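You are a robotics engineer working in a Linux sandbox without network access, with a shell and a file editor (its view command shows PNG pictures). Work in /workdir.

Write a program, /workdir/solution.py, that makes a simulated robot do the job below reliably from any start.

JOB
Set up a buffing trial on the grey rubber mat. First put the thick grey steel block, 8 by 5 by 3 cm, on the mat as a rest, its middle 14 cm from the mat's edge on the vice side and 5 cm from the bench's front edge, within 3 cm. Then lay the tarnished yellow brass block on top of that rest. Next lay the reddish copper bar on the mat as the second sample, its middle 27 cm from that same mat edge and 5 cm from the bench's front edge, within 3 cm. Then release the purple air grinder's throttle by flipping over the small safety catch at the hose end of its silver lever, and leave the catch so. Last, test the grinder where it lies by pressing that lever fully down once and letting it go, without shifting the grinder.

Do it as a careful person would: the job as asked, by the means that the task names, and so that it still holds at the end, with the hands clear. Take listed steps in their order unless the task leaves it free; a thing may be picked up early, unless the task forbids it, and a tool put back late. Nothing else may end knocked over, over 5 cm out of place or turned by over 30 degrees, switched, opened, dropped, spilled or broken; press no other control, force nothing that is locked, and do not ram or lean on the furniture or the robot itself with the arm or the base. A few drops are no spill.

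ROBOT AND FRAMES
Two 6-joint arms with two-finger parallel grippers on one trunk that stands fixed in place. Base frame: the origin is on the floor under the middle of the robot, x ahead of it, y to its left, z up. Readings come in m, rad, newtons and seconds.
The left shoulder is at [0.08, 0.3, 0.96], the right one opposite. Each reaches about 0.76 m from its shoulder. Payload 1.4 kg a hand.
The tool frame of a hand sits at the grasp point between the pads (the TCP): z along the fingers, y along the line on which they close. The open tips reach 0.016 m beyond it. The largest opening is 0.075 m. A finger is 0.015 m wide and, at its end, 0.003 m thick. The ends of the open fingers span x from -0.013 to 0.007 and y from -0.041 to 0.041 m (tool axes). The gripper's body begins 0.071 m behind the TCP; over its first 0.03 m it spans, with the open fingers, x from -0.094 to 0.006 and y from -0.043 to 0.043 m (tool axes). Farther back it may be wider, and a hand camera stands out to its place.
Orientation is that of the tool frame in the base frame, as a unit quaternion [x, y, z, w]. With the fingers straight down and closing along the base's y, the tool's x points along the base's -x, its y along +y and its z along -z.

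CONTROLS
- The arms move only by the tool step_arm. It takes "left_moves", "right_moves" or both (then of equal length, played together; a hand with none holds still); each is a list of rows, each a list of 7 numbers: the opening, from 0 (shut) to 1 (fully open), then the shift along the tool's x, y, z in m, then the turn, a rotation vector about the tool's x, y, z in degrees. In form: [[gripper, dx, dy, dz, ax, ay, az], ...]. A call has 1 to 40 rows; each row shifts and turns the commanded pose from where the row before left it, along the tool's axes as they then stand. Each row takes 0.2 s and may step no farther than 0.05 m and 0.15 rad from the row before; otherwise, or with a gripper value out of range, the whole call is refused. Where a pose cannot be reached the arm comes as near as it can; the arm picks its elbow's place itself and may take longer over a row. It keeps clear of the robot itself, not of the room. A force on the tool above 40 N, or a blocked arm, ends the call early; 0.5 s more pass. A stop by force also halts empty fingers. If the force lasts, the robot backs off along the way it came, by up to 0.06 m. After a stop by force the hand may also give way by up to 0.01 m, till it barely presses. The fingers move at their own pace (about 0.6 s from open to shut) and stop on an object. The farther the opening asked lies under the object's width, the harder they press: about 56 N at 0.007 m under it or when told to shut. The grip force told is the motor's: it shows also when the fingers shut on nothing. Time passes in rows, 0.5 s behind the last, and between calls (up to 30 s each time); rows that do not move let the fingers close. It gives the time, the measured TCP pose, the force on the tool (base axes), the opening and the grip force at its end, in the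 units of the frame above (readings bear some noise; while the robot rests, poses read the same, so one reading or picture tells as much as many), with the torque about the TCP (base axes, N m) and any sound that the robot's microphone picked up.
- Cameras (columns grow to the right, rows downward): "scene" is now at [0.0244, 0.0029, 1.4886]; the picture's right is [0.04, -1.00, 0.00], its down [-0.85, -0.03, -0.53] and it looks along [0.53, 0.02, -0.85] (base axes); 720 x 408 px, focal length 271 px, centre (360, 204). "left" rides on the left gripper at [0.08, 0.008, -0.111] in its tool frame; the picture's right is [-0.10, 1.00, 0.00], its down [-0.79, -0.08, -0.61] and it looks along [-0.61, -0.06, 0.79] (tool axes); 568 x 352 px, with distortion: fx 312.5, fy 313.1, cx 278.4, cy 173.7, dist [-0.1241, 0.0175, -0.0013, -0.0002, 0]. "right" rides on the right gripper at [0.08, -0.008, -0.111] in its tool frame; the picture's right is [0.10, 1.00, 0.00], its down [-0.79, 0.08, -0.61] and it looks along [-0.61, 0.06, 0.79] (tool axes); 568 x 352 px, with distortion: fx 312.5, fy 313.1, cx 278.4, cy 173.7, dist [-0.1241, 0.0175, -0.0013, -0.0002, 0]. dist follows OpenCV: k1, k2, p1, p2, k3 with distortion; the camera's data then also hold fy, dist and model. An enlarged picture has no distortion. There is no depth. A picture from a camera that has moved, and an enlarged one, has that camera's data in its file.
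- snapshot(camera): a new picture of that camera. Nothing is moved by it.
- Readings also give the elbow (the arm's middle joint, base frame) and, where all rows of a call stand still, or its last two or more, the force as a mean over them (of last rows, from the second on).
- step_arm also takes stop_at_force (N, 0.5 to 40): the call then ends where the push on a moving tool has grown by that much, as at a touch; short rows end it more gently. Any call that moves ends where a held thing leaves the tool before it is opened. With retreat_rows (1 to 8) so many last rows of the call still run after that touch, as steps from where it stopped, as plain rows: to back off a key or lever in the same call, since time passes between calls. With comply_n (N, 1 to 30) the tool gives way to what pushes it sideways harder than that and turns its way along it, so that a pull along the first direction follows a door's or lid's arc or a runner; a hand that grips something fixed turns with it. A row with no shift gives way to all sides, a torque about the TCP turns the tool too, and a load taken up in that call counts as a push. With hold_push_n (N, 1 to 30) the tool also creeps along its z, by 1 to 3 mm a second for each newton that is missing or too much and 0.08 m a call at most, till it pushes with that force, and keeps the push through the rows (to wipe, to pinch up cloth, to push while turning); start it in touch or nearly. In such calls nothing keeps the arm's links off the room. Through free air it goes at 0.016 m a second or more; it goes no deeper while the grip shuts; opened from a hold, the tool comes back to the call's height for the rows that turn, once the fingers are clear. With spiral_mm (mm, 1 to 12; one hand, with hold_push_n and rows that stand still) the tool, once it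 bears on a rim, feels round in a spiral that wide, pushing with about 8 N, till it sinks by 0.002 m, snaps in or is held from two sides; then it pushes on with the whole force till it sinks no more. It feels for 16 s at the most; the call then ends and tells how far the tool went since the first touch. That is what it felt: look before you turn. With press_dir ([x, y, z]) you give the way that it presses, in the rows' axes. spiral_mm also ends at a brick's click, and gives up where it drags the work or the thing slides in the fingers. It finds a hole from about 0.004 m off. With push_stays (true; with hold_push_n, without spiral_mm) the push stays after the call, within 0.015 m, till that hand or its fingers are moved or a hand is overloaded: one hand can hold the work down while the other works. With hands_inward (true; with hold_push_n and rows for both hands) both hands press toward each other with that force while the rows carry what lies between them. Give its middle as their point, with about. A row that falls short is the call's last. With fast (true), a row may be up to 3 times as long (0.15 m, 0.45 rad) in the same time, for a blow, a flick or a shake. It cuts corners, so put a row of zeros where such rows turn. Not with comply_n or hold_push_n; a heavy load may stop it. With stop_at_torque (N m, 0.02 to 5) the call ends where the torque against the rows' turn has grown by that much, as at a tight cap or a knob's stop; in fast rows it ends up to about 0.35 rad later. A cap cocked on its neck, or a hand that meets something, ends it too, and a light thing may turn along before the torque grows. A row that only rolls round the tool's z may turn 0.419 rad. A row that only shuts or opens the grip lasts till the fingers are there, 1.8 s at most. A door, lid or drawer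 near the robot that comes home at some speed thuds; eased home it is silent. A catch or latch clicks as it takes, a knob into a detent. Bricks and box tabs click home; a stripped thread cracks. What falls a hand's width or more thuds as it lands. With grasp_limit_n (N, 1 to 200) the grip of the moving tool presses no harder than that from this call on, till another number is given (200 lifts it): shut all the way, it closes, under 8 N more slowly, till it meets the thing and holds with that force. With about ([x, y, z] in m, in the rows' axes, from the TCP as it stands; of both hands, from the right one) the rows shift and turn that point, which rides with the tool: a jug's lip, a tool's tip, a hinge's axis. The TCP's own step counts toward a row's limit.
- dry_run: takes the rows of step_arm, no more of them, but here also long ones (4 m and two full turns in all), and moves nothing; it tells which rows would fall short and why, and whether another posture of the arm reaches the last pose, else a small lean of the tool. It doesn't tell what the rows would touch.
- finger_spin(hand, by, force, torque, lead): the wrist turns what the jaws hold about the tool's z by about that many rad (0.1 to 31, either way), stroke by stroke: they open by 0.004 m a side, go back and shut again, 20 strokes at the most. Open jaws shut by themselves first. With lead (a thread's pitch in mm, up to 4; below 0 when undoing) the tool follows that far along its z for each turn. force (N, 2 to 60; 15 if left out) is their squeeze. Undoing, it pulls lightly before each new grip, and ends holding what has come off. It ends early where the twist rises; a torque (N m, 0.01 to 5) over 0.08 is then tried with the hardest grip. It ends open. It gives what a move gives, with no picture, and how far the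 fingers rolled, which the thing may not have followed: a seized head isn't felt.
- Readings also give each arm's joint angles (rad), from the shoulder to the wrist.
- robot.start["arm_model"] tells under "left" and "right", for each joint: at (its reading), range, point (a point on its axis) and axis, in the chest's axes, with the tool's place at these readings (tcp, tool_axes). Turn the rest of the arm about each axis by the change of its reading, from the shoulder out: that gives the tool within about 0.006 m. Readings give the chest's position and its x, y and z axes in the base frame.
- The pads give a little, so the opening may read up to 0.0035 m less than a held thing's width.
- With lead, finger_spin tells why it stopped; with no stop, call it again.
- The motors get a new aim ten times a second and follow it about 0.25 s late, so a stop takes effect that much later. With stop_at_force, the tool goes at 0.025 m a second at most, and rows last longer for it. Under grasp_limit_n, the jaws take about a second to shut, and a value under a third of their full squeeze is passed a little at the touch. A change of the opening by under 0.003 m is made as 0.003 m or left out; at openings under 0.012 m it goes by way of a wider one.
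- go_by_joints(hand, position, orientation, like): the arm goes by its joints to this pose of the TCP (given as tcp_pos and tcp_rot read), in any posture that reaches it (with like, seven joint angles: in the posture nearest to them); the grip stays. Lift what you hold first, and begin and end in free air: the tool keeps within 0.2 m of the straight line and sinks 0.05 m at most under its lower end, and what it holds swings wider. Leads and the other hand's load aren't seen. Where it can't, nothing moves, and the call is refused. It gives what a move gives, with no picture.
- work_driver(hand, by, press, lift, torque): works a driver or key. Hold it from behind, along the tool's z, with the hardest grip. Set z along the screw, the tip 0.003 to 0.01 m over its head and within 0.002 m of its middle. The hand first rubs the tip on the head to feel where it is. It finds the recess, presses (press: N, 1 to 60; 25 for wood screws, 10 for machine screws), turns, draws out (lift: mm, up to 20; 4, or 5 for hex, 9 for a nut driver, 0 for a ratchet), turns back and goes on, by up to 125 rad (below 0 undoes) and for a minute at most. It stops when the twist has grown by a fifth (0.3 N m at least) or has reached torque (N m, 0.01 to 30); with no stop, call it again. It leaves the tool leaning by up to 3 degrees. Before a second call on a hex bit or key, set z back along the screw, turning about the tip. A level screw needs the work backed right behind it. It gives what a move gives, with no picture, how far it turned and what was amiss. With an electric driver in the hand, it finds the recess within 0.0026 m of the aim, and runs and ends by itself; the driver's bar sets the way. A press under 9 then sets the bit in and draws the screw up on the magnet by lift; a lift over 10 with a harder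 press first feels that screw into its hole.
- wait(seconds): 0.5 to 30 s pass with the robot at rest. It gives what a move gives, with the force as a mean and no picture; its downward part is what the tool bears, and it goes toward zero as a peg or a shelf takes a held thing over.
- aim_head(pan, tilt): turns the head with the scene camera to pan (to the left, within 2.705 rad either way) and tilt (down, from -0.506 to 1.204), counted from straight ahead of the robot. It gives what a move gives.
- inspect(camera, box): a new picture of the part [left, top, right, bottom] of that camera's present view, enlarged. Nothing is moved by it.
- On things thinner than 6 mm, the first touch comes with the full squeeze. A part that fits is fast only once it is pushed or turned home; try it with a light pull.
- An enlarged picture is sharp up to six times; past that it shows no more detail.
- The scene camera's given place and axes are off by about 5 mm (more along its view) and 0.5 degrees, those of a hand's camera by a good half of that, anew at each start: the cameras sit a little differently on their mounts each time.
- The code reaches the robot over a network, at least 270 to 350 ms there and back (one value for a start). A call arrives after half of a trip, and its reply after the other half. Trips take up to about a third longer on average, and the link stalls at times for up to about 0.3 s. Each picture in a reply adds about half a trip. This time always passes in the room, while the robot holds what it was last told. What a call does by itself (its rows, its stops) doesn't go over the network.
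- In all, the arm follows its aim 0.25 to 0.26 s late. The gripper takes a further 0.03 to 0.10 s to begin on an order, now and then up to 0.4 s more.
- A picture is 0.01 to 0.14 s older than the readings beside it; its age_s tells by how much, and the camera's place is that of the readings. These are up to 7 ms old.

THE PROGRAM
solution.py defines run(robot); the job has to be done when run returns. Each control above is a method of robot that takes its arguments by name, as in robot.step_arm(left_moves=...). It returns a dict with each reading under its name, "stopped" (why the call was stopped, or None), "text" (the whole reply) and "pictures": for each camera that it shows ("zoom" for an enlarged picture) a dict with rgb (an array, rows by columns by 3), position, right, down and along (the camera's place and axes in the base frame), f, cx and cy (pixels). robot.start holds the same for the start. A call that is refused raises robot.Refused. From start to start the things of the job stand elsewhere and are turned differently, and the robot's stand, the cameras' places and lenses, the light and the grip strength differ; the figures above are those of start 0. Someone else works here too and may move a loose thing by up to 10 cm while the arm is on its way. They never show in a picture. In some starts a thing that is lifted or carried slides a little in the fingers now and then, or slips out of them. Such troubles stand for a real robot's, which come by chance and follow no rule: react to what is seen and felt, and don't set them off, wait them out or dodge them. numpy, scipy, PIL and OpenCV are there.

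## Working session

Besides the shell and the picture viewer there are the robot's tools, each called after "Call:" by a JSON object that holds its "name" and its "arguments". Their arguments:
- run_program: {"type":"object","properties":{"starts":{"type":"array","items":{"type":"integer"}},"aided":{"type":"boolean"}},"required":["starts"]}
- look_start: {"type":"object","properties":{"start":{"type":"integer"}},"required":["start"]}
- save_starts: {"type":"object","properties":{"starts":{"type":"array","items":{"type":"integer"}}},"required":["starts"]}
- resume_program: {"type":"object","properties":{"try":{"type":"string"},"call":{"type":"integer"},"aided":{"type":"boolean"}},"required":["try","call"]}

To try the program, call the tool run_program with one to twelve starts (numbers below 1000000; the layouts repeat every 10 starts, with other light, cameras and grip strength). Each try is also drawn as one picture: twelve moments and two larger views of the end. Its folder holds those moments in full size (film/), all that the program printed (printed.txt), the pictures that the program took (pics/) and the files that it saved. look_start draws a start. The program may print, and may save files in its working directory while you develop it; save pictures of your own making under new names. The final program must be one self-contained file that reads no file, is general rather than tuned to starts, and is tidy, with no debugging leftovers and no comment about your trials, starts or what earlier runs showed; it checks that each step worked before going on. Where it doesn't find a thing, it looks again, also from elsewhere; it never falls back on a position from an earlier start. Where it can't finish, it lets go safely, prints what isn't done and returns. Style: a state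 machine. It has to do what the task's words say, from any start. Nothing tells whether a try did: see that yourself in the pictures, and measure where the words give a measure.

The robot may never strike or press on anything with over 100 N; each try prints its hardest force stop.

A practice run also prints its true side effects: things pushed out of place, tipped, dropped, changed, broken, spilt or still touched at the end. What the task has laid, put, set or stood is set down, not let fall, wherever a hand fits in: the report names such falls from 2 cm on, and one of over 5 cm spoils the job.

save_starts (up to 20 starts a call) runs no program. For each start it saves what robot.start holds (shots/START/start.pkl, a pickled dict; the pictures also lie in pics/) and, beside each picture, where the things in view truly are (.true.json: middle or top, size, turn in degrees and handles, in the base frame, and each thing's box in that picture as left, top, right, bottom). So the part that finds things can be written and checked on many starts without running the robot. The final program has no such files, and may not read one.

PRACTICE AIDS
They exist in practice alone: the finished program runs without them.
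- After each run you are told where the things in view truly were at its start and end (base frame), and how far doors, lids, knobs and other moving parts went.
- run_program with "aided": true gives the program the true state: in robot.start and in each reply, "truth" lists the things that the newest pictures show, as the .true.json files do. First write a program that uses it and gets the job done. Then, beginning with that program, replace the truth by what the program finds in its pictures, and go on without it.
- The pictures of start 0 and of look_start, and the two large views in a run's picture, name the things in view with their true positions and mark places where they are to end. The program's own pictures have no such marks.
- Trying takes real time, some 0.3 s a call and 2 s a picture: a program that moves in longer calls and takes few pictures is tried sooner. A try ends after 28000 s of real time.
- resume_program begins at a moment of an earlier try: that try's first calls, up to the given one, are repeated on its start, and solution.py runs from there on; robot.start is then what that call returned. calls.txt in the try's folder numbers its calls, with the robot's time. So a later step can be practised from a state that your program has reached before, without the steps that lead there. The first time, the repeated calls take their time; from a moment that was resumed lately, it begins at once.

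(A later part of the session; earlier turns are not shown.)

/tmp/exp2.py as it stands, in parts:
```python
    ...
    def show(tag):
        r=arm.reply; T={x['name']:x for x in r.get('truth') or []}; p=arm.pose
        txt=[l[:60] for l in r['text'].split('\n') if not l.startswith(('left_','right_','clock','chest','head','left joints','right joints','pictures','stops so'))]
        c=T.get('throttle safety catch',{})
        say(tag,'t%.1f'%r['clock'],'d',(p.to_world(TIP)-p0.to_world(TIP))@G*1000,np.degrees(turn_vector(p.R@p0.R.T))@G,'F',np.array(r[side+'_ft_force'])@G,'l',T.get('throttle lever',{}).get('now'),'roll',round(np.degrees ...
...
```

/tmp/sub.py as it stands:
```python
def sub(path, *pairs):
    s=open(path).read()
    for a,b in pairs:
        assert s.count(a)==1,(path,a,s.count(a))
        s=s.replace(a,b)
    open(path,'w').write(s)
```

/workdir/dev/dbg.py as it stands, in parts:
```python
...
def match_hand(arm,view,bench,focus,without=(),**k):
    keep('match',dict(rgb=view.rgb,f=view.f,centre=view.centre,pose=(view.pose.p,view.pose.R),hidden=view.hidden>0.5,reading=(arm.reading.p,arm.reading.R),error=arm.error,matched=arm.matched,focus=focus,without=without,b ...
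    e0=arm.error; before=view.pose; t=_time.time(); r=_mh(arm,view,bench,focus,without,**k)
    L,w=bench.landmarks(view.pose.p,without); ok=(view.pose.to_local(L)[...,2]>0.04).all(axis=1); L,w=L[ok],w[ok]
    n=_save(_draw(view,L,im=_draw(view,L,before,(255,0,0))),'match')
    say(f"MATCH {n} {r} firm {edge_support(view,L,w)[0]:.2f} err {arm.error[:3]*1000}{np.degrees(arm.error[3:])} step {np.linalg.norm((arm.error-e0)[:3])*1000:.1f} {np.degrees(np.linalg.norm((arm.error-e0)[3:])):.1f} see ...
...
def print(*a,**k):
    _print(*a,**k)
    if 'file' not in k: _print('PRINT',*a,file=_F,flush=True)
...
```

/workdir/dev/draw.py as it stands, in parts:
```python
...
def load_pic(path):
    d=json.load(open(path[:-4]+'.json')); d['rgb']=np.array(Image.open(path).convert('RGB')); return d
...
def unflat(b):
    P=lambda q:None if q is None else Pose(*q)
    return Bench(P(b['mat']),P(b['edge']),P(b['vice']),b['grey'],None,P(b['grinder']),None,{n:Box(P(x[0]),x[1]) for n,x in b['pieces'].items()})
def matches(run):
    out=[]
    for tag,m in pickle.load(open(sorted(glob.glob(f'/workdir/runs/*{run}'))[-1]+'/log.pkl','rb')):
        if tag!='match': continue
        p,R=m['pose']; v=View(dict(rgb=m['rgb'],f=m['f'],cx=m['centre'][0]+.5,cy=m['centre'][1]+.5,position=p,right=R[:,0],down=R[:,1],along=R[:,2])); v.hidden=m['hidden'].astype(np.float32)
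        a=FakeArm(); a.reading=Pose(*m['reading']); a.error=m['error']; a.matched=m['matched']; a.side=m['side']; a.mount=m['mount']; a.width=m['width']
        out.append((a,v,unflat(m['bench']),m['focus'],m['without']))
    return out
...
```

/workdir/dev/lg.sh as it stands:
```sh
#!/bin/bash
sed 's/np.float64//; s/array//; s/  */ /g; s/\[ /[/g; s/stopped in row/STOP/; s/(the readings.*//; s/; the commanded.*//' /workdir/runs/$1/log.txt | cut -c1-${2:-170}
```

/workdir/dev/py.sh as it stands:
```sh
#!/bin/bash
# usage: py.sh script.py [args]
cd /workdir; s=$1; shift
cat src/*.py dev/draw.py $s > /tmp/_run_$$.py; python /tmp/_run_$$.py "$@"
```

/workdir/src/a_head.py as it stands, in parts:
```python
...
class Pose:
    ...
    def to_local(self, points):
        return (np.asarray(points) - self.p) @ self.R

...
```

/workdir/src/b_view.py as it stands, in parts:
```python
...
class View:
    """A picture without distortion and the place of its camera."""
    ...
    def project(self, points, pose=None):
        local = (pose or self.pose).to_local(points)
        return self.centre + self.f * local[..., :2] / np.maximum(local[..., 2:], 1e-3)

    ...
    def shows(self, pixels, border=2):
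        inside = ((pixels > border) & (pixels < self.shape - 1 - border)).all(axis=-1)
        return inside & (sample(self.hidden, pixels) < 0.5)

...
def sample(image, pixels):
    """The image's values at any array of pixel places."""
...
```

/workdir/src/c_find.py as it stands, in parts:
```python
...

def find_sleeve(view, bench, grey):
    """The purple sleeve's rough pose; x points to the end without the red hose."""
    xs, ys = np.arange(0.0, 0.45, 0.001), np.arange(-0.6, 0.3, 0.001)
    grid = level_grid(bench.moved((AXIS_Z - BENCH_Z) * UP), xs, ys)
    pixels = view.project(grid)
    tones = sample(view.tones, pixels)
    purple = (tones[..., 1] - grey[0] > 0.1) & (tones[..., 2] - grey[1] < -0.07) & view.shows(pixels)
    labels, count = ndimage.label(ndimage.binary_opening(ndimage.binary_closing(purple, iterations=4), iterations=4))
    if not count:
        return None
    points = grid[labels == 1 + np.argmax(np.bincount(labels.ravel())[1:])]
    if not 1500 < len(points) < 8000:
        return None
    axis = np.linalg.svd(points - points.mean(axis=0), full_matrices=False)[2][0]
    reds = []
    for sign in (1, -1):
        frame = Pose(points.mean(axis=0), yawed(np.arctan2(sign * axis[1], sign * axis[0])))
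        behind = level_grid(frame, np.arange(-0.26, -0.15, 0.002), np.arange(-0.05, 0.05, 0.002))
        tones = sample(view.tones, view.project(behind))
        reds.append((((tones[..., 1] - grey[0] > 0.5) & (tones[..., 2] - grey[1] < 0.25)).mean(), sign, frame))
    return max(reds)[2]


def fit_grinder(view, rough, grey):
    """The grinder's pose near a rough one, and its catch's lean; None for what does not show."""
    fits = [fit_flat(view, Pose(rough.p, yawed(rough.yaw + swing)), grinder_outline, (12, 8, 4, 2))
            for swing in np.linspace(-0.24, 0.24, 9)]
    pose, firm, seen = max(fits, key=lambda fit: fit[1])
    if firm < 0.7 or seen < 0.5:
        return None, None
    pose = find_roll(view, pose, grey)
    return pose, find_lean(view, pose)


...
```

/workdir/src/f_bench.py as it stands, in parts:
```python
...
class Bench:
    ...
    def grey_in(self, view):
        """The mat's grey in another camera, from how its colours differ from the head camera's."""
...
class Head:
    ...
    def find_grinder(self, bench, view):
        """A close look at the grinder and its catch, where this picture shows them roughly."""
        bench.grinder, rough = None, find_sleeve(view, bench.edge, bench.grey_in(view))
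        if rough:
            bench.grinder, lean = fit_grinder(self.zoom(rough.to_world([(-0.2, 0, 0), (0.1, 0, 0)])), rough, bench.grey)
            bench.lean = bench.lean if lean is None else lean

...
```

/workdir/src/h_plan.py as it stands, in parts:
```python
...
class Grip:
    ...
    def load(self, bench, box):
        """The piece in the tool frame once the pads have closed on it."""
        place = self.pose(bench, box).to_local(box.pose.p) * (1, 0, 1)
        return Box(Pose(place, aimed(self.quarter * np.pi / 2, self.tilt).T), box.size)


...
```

```bash
cd /workdir; for k in 5 0; do dev/lg.sh 044_start$k 210 | grep -v "^ t\|confirm\|MOUNT"; done
```

```text
SURVEY d03 22s edge [499.1 21.7 880. ] 0.5 vice [2.2 324.8 -0. ] grinder (([160.3, -91.1, 29. ]), '78 roll 0 lean -11') steel[41.1 105.8 15. ]40 brass[147. 92.4 10. ]-25 copper[78.4 203.4 8. ]0
MATCH d04 True firm 0.93 err [-8.9 4.9 2.8][1.1 0. 0.2] step 10.6 1.2 seen 0.68
RESULT left 4 missing [] steel [0. 0. 0.] brass [-0. 0.4 -0. ] copper [-1. 1.1 -0. ] [0. 0. 0.] -0.19198621771937624
MATCH d05 True firm 0.95 err [-5.3 7.3 1. ][0.9 0.2 -0.4] step 4.5 0.8 seen 0.70
RESULT left 4 missing [] brass [0. 0. 0.] copper [0. 0. 0.] steel [0.5 0.3 0. ] [0. 0. 0.] -0.19198621771937624
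MATCH d06 True firm 0.97 err [-5. 6.5 0.2][1. 0.1 -0.3] step 1.2 0.2 seen 0.71
MATCH d07 True firm 0.98 err [-3.1 7.8 -1.7][1.1 -0.6 -0.1] step 2.5 0.5 seen 0.55
MATCH d08 True firm 0.94 err [1.5 3.7 -6.7][-1.5 1.9 1.1] step 7.8 2.7 seen 0.47
MATCH d09 True firm 0.96 err [2.9 5.6 -3.4][-0.5 2.4 0.9] step 3.0 0.6 seen 0.36
RESULT left 1 missing ['grinder'] steel [0. 0. 0.] brass [0. 0. 0.] copper [0. 0. 0.] None None
PRINT Not done: steel, brass, copper, catch, lever
SURVEY d03 23s edge [383.2 108.8 880. ] -0.5 vice [-0.8 318.6 -0. ] grinder (([156.4, -87.9, 29. ]), '77 roll -1 lean -11') steel[53.1 111.3 15. ]-55 brass[201.4 100.9 10. ]-60 copper[106.1 189.5 8. ]-0
MATCH d04 True firm 0.92 err [-9.4 -4.7 -10.6][-1.2 2.3 -0.2] step 14.9 2.6 seen 0.54
RESULT left 4 missing [] steel [0. 0. 0.] brass [-14.3 12.9 0. ] copper [0.5 -2.4 0. ] [0. 0. 0.] -0.19198621771937624
MATCH d05 True firm 0.92 err [-15.8 -9.2 -8.7][0. 1.2 0.8] step 8.4 1.9 seen 0.44
RESULT left 4 missing [] brass [0. 0. 0.] copper [0. 0. 0.] steel [-0.9 -0.9 -0. ] [0. 0. 0.] -0.19198621771937624
MATCH d06 True firm 0.92 err [-15.2 -7.8 -8.7][-0.4 1.3 0.6] step 1.7 0.4 seen 0.52
MATCH d07 True firm 0.96 err [-13.9 -5.4 -5.4][1. 1.7 0.6] step 3.9 0.7 seen 0.64
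MATCH d08 True firm 0.95 err [-10.8 -3.7 -11.3][-1.6 0.8 1.4] step 16.1 2.3 seen 0.34
MATCH d09 True firm 0.95 err [-11.7 -2.2 -10.8][-0.5 1.3 1.6] step 0.9 0.7 seen 0.75
RESULT left 1 missing ['grinder'] steel [0. 0. 0.] brass [0. 0. 0.] copper [0. 0. 0.] None None
PRINT Not done: steel, brass, copper, catch, lever
```

```bash
cd /workdir; cat > /tmp/x.py <<'E'
for run in ('044_start5','044_start0'):
  M=matches(run); g=M[0][2].grinder
  for a,v,b,focus,wo in M[2:]:
    match_hand(a,v,b,focus,wo)
    r=find_sleeve(v,b.edge,b.grey)
    if not r: print(run,None); continue
    p,lean=fit_grinder(v,r,b.grey)
    print(run,g.to_local(r.p)*1000,np.degrees(r.yaw-g.yaw),p and (g.to_local(p.p)*1000,np.degrees(p.yaw-g.yaw)))
E
dev/py.sh /tmp/x.py
```

```text
044_start5 [-10.8964  -4.0072   0.035 ] -144.55371221659698 (array([ 0.2018,  4.2736, -0.0374]), np.float64(-164.6821873672984))
044_start5 [-5.4714 -6.4956  0.0567] -136.14750744020702 None
044_start5 [12.2429 -1.4906  0.0131] -20.487876525642633 (array([ 1.6447,  0.9874, -0.0087]), np.float64(-0.4266817722083516))
044_start5 [17.4094 -0.4911  0.0043] -19.162739378399746 (array([ 1.1652,  0.5552, -0.005 ]), np.float64(-0.3746390032920773))
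044_start0 [-2.9564 -3.91   -0.084 ] -145.02534000719874 (array([ 5.2809, -1.1756, -0.0244]), np.float64(-166.36846478719858))
044_start0 [ 2.0711 -1.8575 -0.0392] -142.5496242996135 (array([ 3.5606, -1.865 , -0.0394]), np.float64(-164.91806137050935))
044_start0 [13.9977  1.267   0.029 ] -17.12584581711867 (array([4.6217, 1.1913, 0.0268]), np.float64(-0.5881917984196909))
044_start0 [18.6586 11.961   0.2623] -14.808352145888447 (array([0.0869, 0.774 , 0.0181]), np.float64(-5.883544295409915))
```

```bash
cd /workdir; PYTHONPATH=/tmp python - <<'E'
from sub import sub
sub('src/f_bench.py',
('''        bench.grinder, rough = None, find_sleeve(view, bench.edge, bench.grey_in(view))
        if rough:
''','''        grey = bench.grey_in(view)
        bench.grinder, rough = None, find_sleeve(view, bench.edge, grey)
        if rough and view is not bench.overview:
            rough, _ = fit_grinder(view, rough, grey)
        if rough:
'''))
sub('src/c_find.py',
('''    """The purple sleeve's rough pose; x points to the end without the red hose."""''','''    """The purple sleeve's rough pose, with x pointing away from the red hose; None unless both show."""'''),
('''        tones = sample(view.tones, view.project(behind))
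        reds.append((((tones[..., 1] - grey[0] > 0.5) & (tones[..., 2] - grey[1] < 0.25)).mean(), sign, frame))
    return max(reds)[2]
''','''        pixels = view.project(behind)
        tones = sample(view.tones, pixels)
        red = (tones[..., 1] - grey[0] > 0.5) & (tones[..., 2] - grey[1] < 0.25) & view.shows(pixels)
        reds.append((red.mean(), sign, frame))
    share, _, frame = max(reds)
    return frame if share > 0.02 else None
'''))
E
dev/py.sh /tmp/x.py
cat > /tmp/y.py <<'E'
# hose share in the head's overviews
import inspect
src=open('src/c_find.py').read(); i=src.index('def find_sleeve'); j=src.index('def fit_grinder')
exec(src[i:j].replace('return frame if share > 0.02 else None','return [round(r[0],3) for r in reds]'))
out=[]
for d in sorted(glob.glob('runs/0[34]*_start*')):
    ms=[m for t,m in pickle.load(open(d+'/log.pkl','rb')) if t=='match'] if os.path.exists(d+'/log.pkl') else []
    if not ms: continue
    b=unflat(ms[0]['bench'])
    for f in sorted(glob.glob(d+'/pics/*zoom*.png'))[:4]:
        p=load_pic(f)
        if p['position'][2]>1.3:
            out.append((d[5:],find_sleeve(View(p),b.edge,b.grey))); break
print(*[f"{a[-2:]}:{max(x):.2f}/{min(x):.2f}" if x else a for a,x in out])
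E
dev/py.sh /tmp/y.py
```

```text
044_start5 None
044_start5 None
044_start5 None
044_start5 None
044_start0 None
044_start0 None
044_start0 [13.9977  1.267   0.029 ] -17.12584581711867 (array([4.6217, 1.1913, 0.0268]), np.float64(-0.5881917984196909))
044_start0 None
t3:0.14/0.00 31:0.15/0.00 32:0.14/0.00 t5:0.15/0.00 t3:0.14/0.00 31:0.14/0.00 32:0.14/0.00 44:0.14/0.00 46:0.14/0.00 t5:0.15/0.00 t5:0.15/0.00 t5:0.15/0.00 t5:0.15/0.00 t5:0.15/0.00 t3:0.14/0.00 t3:0.14/0.00 t5:0.15/0.00 50:0.14/0.00 51:0.14/0.00 56:0.14/0.00 57:0.14/0.00 58:0.14/0.00 59:0.15/0.00 56:0.14/0.00 56:0.14/0.00 61:0.14/0.00 62:0.14/0.00 63:0.14/0.00 64:0.14/0.00 65:0.15/0.00 66:0.14/0.00 t0:0.14/0.00 t5:0.15/0.00 t0:0.14/0.00 t5:0.15/0.00
```

```bash
cd /workdir; ls; wc -l src/*.py; ls runs | tail -20; cat dev/build.sh
```

```text
dev
pics
runs
shots
solution.py
src
start0
  120 src/a_head.py
  152 src/b_view.py
  334 src/c_find.py
  204 src/d_body.py
  187 src/e_arm.py
  232 src/f_bench.py
  138 src/g_sight.py
  323 src/h_plan.py
   72 src/i_tool.py
  339 src/j_job.py
 2101 total
037_start3
038_start5
039_start50
039_start51
039_start56
039_start57
039_start58
039_start59
040_start56
041_start56
042_start61
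042_start62
042_start63
042_start64
042_start65
042_start66
043_start0
043_start5
044_start0
044_start5
#!/bin/bash
cd /workdir; cat src/*.py dev/dbg.py "$@" > solution.py; python -m py_compile solution.py && rm -rf __pycache__
```

```bash
cd /workdir; cat src/a_head.py src/j_job.py
```

```text
"""Sets up a buffing trial: steel rest, brass block, copper bar, safety catch, throttle test.

The head camera finds the things on the bench. Before each contact, the hand's own camera is
matched to them, which tells how far the hand truly is from its readings.
"""
import itertools
import re
from dataclasses import dataclass, field, replace

import cv2
import numpy as np
from scipy import ndimage
from scipy.optimize import least_squares
from scipy.sparse.csgraph import dijkstra
from scipy.spatial.transform import Rotation

BENCH_Z = 0.88
MAT_Z = BENCH_Z + 0.008
UP = np.array([0.0, 0.0, 1.0])
SIZES = {"steel": (0.08, 0.05, 0.03), "brass": (0.06, 0.03, 0.02), "copper": (0.09, 0.025, 0.016)}
WEIGHTS = {"steel": 9.24, "brass": 3.0, "copper": 3.14}  # N


# ---------------------------------------------------------------- geometry

def turn(vector):
    """Rotation matrix of a rotation vector (rad); a stack of vectors gives a stack."""
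    return Rotation.from_rotvec(vector).as_matrix()


def turn_vector(matrix):
    return Rotation.from_matrix(matrix).as_rotvec()


def yawed(angle):
    return turn(np.multiply.outer(angle, UP))


def unit(vector):
    return vector / np.linalg.norm(vector, axis=-1, keepdims=True)


def wrap(angle, period=2 * np.pi):
    return (angle + period / 2) % period - period / 2


@dataclass
class Pose:
    """A place and its axes (the columns of R)."""
    p: np.ndarray
    R: np.ndarray

    def __matmul__(self, other):
        return Pose(self.p + self.R @ other.p, self.R @ other.R)

    def inverse(self):
        return Pose(-self.R.T @ self.p, self.R.T)

    def to_world(self, points):
        return np.asarray(points) @ self.R.T + self.p

    def to_local(self, points):
        return (np.asarray(points) - self.p) @ self.R

    def moved(self, shift):
        return Pose(self.p + shift, self.R)

    def nudged(self, step, about):
        """Shifted by step[:3] and turned by step[3:] about a point, in the world's axes."""
        spin = cv2.Rodrigues(np.asarray(step[3:], float))[0]
        return Pose(about + spin @ (self.p - about) + step[:3], spin @ self.R)

    def step_to(self, other):
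        """The nudge about its own place that makes this pose the other."""
        return np.r_[other.p - self.p, turn_vector(other.R @ self.R.T)]

    @property
    def yaw(self):
        return np.arctan2(self.R[1, 0], self.R[0, 0])


@dataclass
class Box:
    pose: Pose
    size: np.ndarray

    SIGNS = np.array(list(itertools.product((-1, 1), repeat=3)))

    @property
    def top(self):
        return self.pose.p[2] + self.size[2] / 2

    @property
    def bottom(self):
        return self.pose.p[2] - self.size[2] / 2

    def corners(self):
        return self.pose.to_world(self.SIGNS * self.size / 2)

    def distance(self, points):
        over = np.abs(self.pose.to_local(points)) - self.size / 2
        return np.linalg.norm(np.maximum(over, 0), axis=-1) + np.minimum(over.max(axis=-1), 0)

    def edges(self, eye):
        """The edges seen from eye, and for each how far it can be trusted."""
        half = self.size / 2
        local_eye = self.pose.to_local(eye)
        found, weights = [], []
        for along in range(3):
            a, b = (along + 1) % 3, (along + 2) % 3
            for sa, sb in itertools.product((-1, 1), repeat=2):
                facing = int(sa * local_eye[a] > half[a]) + int(sb * local_eye[b] > half[b])
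                if facing:
                    ends = np.zeros((2, 3))
                    ends[:, along] = -0.88 * half[along], 0.88 * half[along]
                    ends[:, a], ends[:, b] = sa * (half[a] - 0.0004), sb * (half[b] - 0.0004)
                    found.append(self.pose.to_world(ends))
                    weights.append(1.0 if facing == 1 else 0.35)
        return np.array(found), np.array(weights)



# ---------------------------------------------------------------- the job

class Job:
    """The state machine: each state is a method that returns the next state, or None at the end."""

    ROUNDS = 30  # of looking, choosing and acting; five will do if all goes well
    SETBACKS = 5  # within one round
    SPOTS = (0.18, 0.03, -0.12, -0.27)  # along the bench, where a hand looks for what is missing

    def __init__(self, robot):
        self.head = Head(robot)
        self.arms = [Arm(robot, side) for side in ("left", "right")]
        self.arm = None  # the arm that is out over the bench
        self.spots = itertools.cycle(self.SPOTS)
        self.lookout = None
        self.bench = None
        self.move = None
        self.load = None  # the held piece, in the tool frame
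        self.grasp = None  # the hand's pose in the frame of the catch or the lever
        self.tested = False
        self.searches = []  # the states still to be tried if something is missing
        self.rounds = self.setbacks = 0
        self.step, self.retries = None, 0

    def run(self):
        state = self.begin
        while state:
            try:
                state = state()
            except Setback as setback:
                print(f"{state.__name__}: {setback}")
                self.setbacks += 1
                self.retries += 1
                state = self.recover if self.setbacks <= self.SETBACKS else None
        undone = self.undone()
        print("Not done: " + ", ".join(undone) if undone else "All done.")

    def undone(self):
        """The steps that are still open, in their order."""
        bench = self.bench
        steps = {name: bench and bench.in_place(name) for name in SIZES}
        steps["catch"] = bench and bench.lean is not None and bench.lean > CATCH_FLIPPED - 0.17
        steps["lever"] = self.tested
        return [name for name, done in steps.items() if not done]

    # -- states: looking and choosing

    def begin(self):
        for arm in self.arms:
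            arm.withdraw()
            arm.set_opening(FULL_OPENING)
            calibrate_mount(arm)
        return self.survey

    def survey(self):
        self.bench = self.bench or self.head.find_bench()
        self.head.survey(self.bench)
        return self.choose

    def choose(self):
        undone, missing = self.undone(), self.bench.missing()
        self.rounds, self.setbacks = self.rounds + 1, 0
        if not undone or self.rounds > self.ROUNDS:
            return None
        if self.step != undone[0] or not missing:
            self.searches = [self.turn_head] + [self.scout] * len(self.SPOTS) + [self.turn_head]
        if self.step != undone[0]:
            self.step, self.retries = undone[0], 0
        if missing and self.searches:
            return self.searches.pop(0)
        if self.step in missing or "grinder" in missing:
            print("Not found: " + ", ".join(missing))
            return None
        if self.step not in SIZES:
            return self.pinch if self.step == "catch" else self.touch
        pieces = self.bench.pieces
        if self.step == "steel" and self.bench.stacked("brass"):
            self.plan(self.arms, ["brass"])
        else:
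            self.plan(self.arms, [name for name in undone
                                  if name in pieces and gap_between(pieces[name], [pieces[self.step]]) < 0.05])
        return self.reach

    def scout(self):
        """Looks for what is missing with a hand's camera, at another spot each time."""
        spot = self.bench.edge.to_world((0.06, next(self.spots), 0.05))
        self.arm = min(self.arms, key=lambda arm: np.linalg.norm(spot - arm.linkage.base))
        self.look_out(spot, aimed(np.arctan2(*(spot - self.arm.linkage.base)[1::-1]), 0.3))
        view = self.sight(spot)
        self.park()
        if "grinder" in self.bench.missing():
            self.head.find_grinder(self.bench, view)
        if self.bench.grinder:
            self.bench.note_missing(view, spot)
        return self.choose

    def turn_head(self):
        former = self.bench
        self.bench = self.head.find_bench()
        self.bench.pieces, self.bench.lean = former.pieces, former.lean
        return self.survey

    # -- states: moving a piece

    def reach(self):
        arm, name = self.arm, self.move.name
        self.look_out(self.move.source.pose.p, self.pick_pose().R)
        self.sight_piece(name)
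        self.plan([arm], [name])
        arm.set_opening(self.move.grip.opening(self.move.source.size))
        self.travel(standing_off(self.pick_pose()))
        self.sight_piece(name)
        return self.grip

    def grip(self):
        move, arm = self.move, self.arm
        arm.approach(self.pick_pose())
        self.load = move.grip.load(self.bench, self.bench.pieces[move.name])
        arm.set_opening(0.0)
        self.check_hold()
        return self.drag if move.dragged else self.lift

    def drag(self):
        arm, move = self.arm, self.move
        goal = arm.pose.moved(move.target.pose.p - move.source.pose.p)
        for gain in (1.0, 0.8):
            arm.close_in(goal, gain, 0.004)
        arm.relax([arm.reading])
        self.bench.pieces[move.name] = move.target
        return self.let_go

    def lift(self):
        move, arm = self.move, self.arm
        move.source, move.grip = move.grip.squared(self.bench.pieces[move.name]), move.grip.square()
        level = move.source.pose @ self.load.pose.inverse()
        arm.lift(level, LIFT, WEIGHTS[move.name])
        arm.settle(level.moved(LIFT * UP), 0.006)
        self.check_hold()
        return self.carry

    def carry(self):
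        move, arm = self.move, self.arm
        self.travel(standing_off(self.put_pose().moved(LIFT * UP), 0.04))
        self.check_hold()
        view = hand_view(arm)
        self.load = refind_load(arm, view, self.load)
        view.hide(arm.pose.to_world(self.load.corners()), 6)
        if match_hand(arm, view, self.bench, move.target.pose.p, (move.name,)) and move.target.bottom > MAT_Z + 0.01:
            shift = self.refind(view, "steel")
            move.target = Box(move.target.pose.moved(shift * (1, 1, 0)), move.target.size)
        return self.lay

    def lay(self):
        arm, contact = self.arm, self.put_pose()
        arm.close_in(contact.moved(LIFT * UP), step=0.006)
        arm.settle(contact.moved(0.022 * UP), 0.003)
        self.check_hold()
        arm.relax(arm.aims_toward(contact.moved(-0.002 * UP), 1.0, 0.004))
        if arm.pose.p[2] < contact.p[2] - 0.008:
            arm.lower()
        self.bench.pieces[self.move.name] = self.move.target
        return self.let_go

    def let_go(self):
        opening, self.load = self.move.grip.opening(self.load.size), None
        self.arm.set_opening(opening)
        return self.clear

    # -- states: the grinder

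    def pinch(self):
        grinder, lean = self.bench.grinder, max(self.bench.lean, CATCH_LOCKED + 0.07)
        frames = [catch_frame(grinder, angle) for angle in np.linspace(lean, CATCH_FLIPPED, 3)]
        opening = np.interp(lean, (0.1, 0.6), (0.02, 0.01))
        self.arm, self.grasp = plan_touch(self.bench, self.arms, frames, catch_grasps(), opening, self.retries)
        contact = frames[0] @ self.grasp
        self.come_over(contact, opening, 0.02 * frames[0].R[:, 2])
        self.arm.close_in(contact)
        self.steer_to(contact)
        self.arm.set_opening(0.0)
        if not 0.0005 < self.arm.width < 0.006:
            self.arm.set_opening(opening)
            raise Setback("the catch is not between the fingertips")
        self.bench.lean = lean
        return self.flip

    def flip(self):
        grinder, lean = self.bench.grinder, self.bench.lean
        try:
            lean = twist_catch(self.arm, grinder, catch_frame(grinder, lean) @ self.grasp, lean)
            self.bench.lean = CATCH_FLIPPED if self.arm.clicked else None
        finally:
            leave_catch(self.arm, grinder, lean)
        return self.clear

    def touch(self):
        grinder = self.bench.grinder
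        frames = level_frames(grinder, [0]) + [lever_frame(righted(grinder), LEVER_TRAVEL)]
        self.arm, self.grasp = plan_touch(self.bench, self.arms, frames, lever_grasps(), FULL_OPENING, self.retries)
        contact = frames[0] @ self.grasp
        self.come_over(contact, FULL_OPENING, 0.015 * UP)
        self.arm.close_in(contact, step=0.004)
        return self.press

    def press(self):
        arm = self.arm
        try:
            stroke_lever(arm, feel_lever(arm, self.bench.grinder, self.grasp), self.grasp)
        finally:
            self.tested = arm.clicked
            arm.relax(arm.aims_toward(arm.pose.moved(0.07 * UP), 1.0, 0.018))
        if not self.tested:
            raise Setback("the lever did not click")
        return self.clear

    # -- states: getting clear

    def clear(self):
        self.park()
        return self.survey

    def recover(self):
        """What is still held is taken back to where it lay, or failing that lowered where it is."""
        if not self.arm:
            return self.survey
        if self.load and self.holds():
            if self.arm.push.any() and self.move.target is not self.move.source:
                self.move.target = self.move.source
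                return self.carry
            self.arm.relax()
            self.arm.lower()
            return self.let_go
        self.arm.relax()
        return self.let_go if self.load else self.clear

    # -- shared by the states

    def plan(self, takers, names):
        """Takes the first of these pieces that can be moved; out of its turn, it only goes aside."""
        for name in names:
            move = plan_move(self.bench, self.arms, takers, name, self.retries, name != self.step)
            if move:
                self.move, self.arm = move, move.grip.arm
                return
        raise Setback(f"no safe way was found to move the {names[0]}")

    def pick_pose(self):
        return self.move.grip.pose(self.bench, self.bench.pieces[self.move.name])

    def put_pose(self):
        move = self.move
        pose = move.grip.pose(self.bench, move.target)
        held = Box(pose @ self.load.pose, self.load.size)
        shift = move.target.pose.p - held.pose.p
        shift[2] = move.target.bottom - held.corners()[:, 2].min()
        return pose.moved(shift)

    def travel(self, goal):
        without = (self.move.name,) if self.load else ()
        self.arm.follow(plan_route(self.arm, self.bench, goal, self.load, without), 0.018 if self.load else 0.03)

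    def park(self):
        arm = self.arm
        back = standing_off(arm.pose, 0.05).moved(0.012 * UP)
        if arm.tip[2] < MAT_Z + 0.1 and arm.solve(back.p, back.R)[0] > 0.002:
            arm.follow([back], 0.012)
        try:
            self.travel(arm.parked())
        except Setback:
            self.travel(self.lookout)
            self.travel(arm.parked())
        if not arm.matched:
            arm.calibration = Calibration(arm.linkage)
        arm.matched, self.arm = False, None

    def look_out(self, focus, axes):
        self.lookout = plan_lookout(self.arm, self.bench, focus, axes, self.retries)
        self.arm.set_opening(FULL_OPENING)
        self.travel(self.lookout)

    def sight(self, focus, view=None):
        view = view or hand_view(self.arm)
        if not match_hand(self.arm, view, self.bench, focus):
            self.arm.matched = False
            raise Setback("the hand's picture does not match the bench")
        return view

    def refind(self, view, name):
        """Takes a piece's place from the hand's picture; gives how far that is from the known one."""
        known = self.bench.pieces[name]
        found = refind_piece(view, self.bench, name, name == "steel" or self.retries > 1)
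        if not found or np.linalg.norm(found.pose.p - known.pose.p) > 0.012:
            self.bench.pieces[name] = found or known
            raise Setback(f"the {name} is no longer where it was")
        self.bench.pieces[name] = found
        return found.pose.p - known.pose.p

    def sight_piece(self, name):
        self.refind(self.sight(self.bench.pieces[name].pose.p), name)

    def sight_grinder(self, focus):
        """Close up, the stack may hide the grinder; then the last sighting has to do."""
        view = hand_view(self.arm)
        if self.arm.matched and self.bench.grinder_support(view)[1] < 0.2:
            return
        if self.bench.grinder_support(self.sight(focus, view))[0] < 0.6:
            raise Setback("the grinder is no longer where it was")

    def come_over(self, contact, opening, rise):
        """Brings the fingertips to hover over a part of the grinder."""
        grinder, arm, hover = self.bench.grinder, self.arm, contact.moved(rise)
        self.look_out(grinder.to_world((-0.03, 0.04, 0)), contact.R)
        self.sight_grinder(grinder.p)
        arm.set_opening(opening)
        self.travel(standing_off(hover, 0.015).moved(0.01 * UP))
        arm.close_in(hover)
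        self.sight_grinder(contact.p)
        arm.settle(hover)

    def steer_to(self, goal):
        """Corrects the hand by sight until it is seen to be at the goal."""
        for _ in range(5):
            self.sight_grinder(goal.p)
            if np.linalg.norm(self.arm.pose.p - goal.p) < 0.002:
                return
            self.arm.close_in(goal, 0.8)

    def holds(self):
        return abs(self.arm.width + 0.001 - self.move.grip.width(self.load.size)) < 0.006

    def check_hold(self):
        if not self.holds():
            raise Setback(f"the {self.move.name} is not in the hand")


def run(robot):
    Job(robot).run()
```

```bash
cd /workdir; dev/build.sh dev/trace.py; wc -l solution.py; cat dev/sum.sh
```

```text
2207 solution.py
#!/bin/bash
# usage: sum.sh RUN_PREFIX  -> compact log
for d in /workdir/runs/$1*; do echo "== $(basename $d)"; grep -v "^ t\|^MOUNT\|^   \|^MATCH.*True firm 0.[89]\|^REFIND.*float\|^SURVEY" $d/log.txt | sed 's/np.float64//; s/array//; s/  */ /g; s/\[ /[/g' | cut -c1-${2:-150} | uniq; grep "^SURVEY" $d/log.txt | tail -1 | sed 's/ edge.*grinder/ g/; s/array//; s/  */ /g; s/\[ /[/g'; grep "^ t" $d/log.txt | tail -1 | cut -c1-7; done
```

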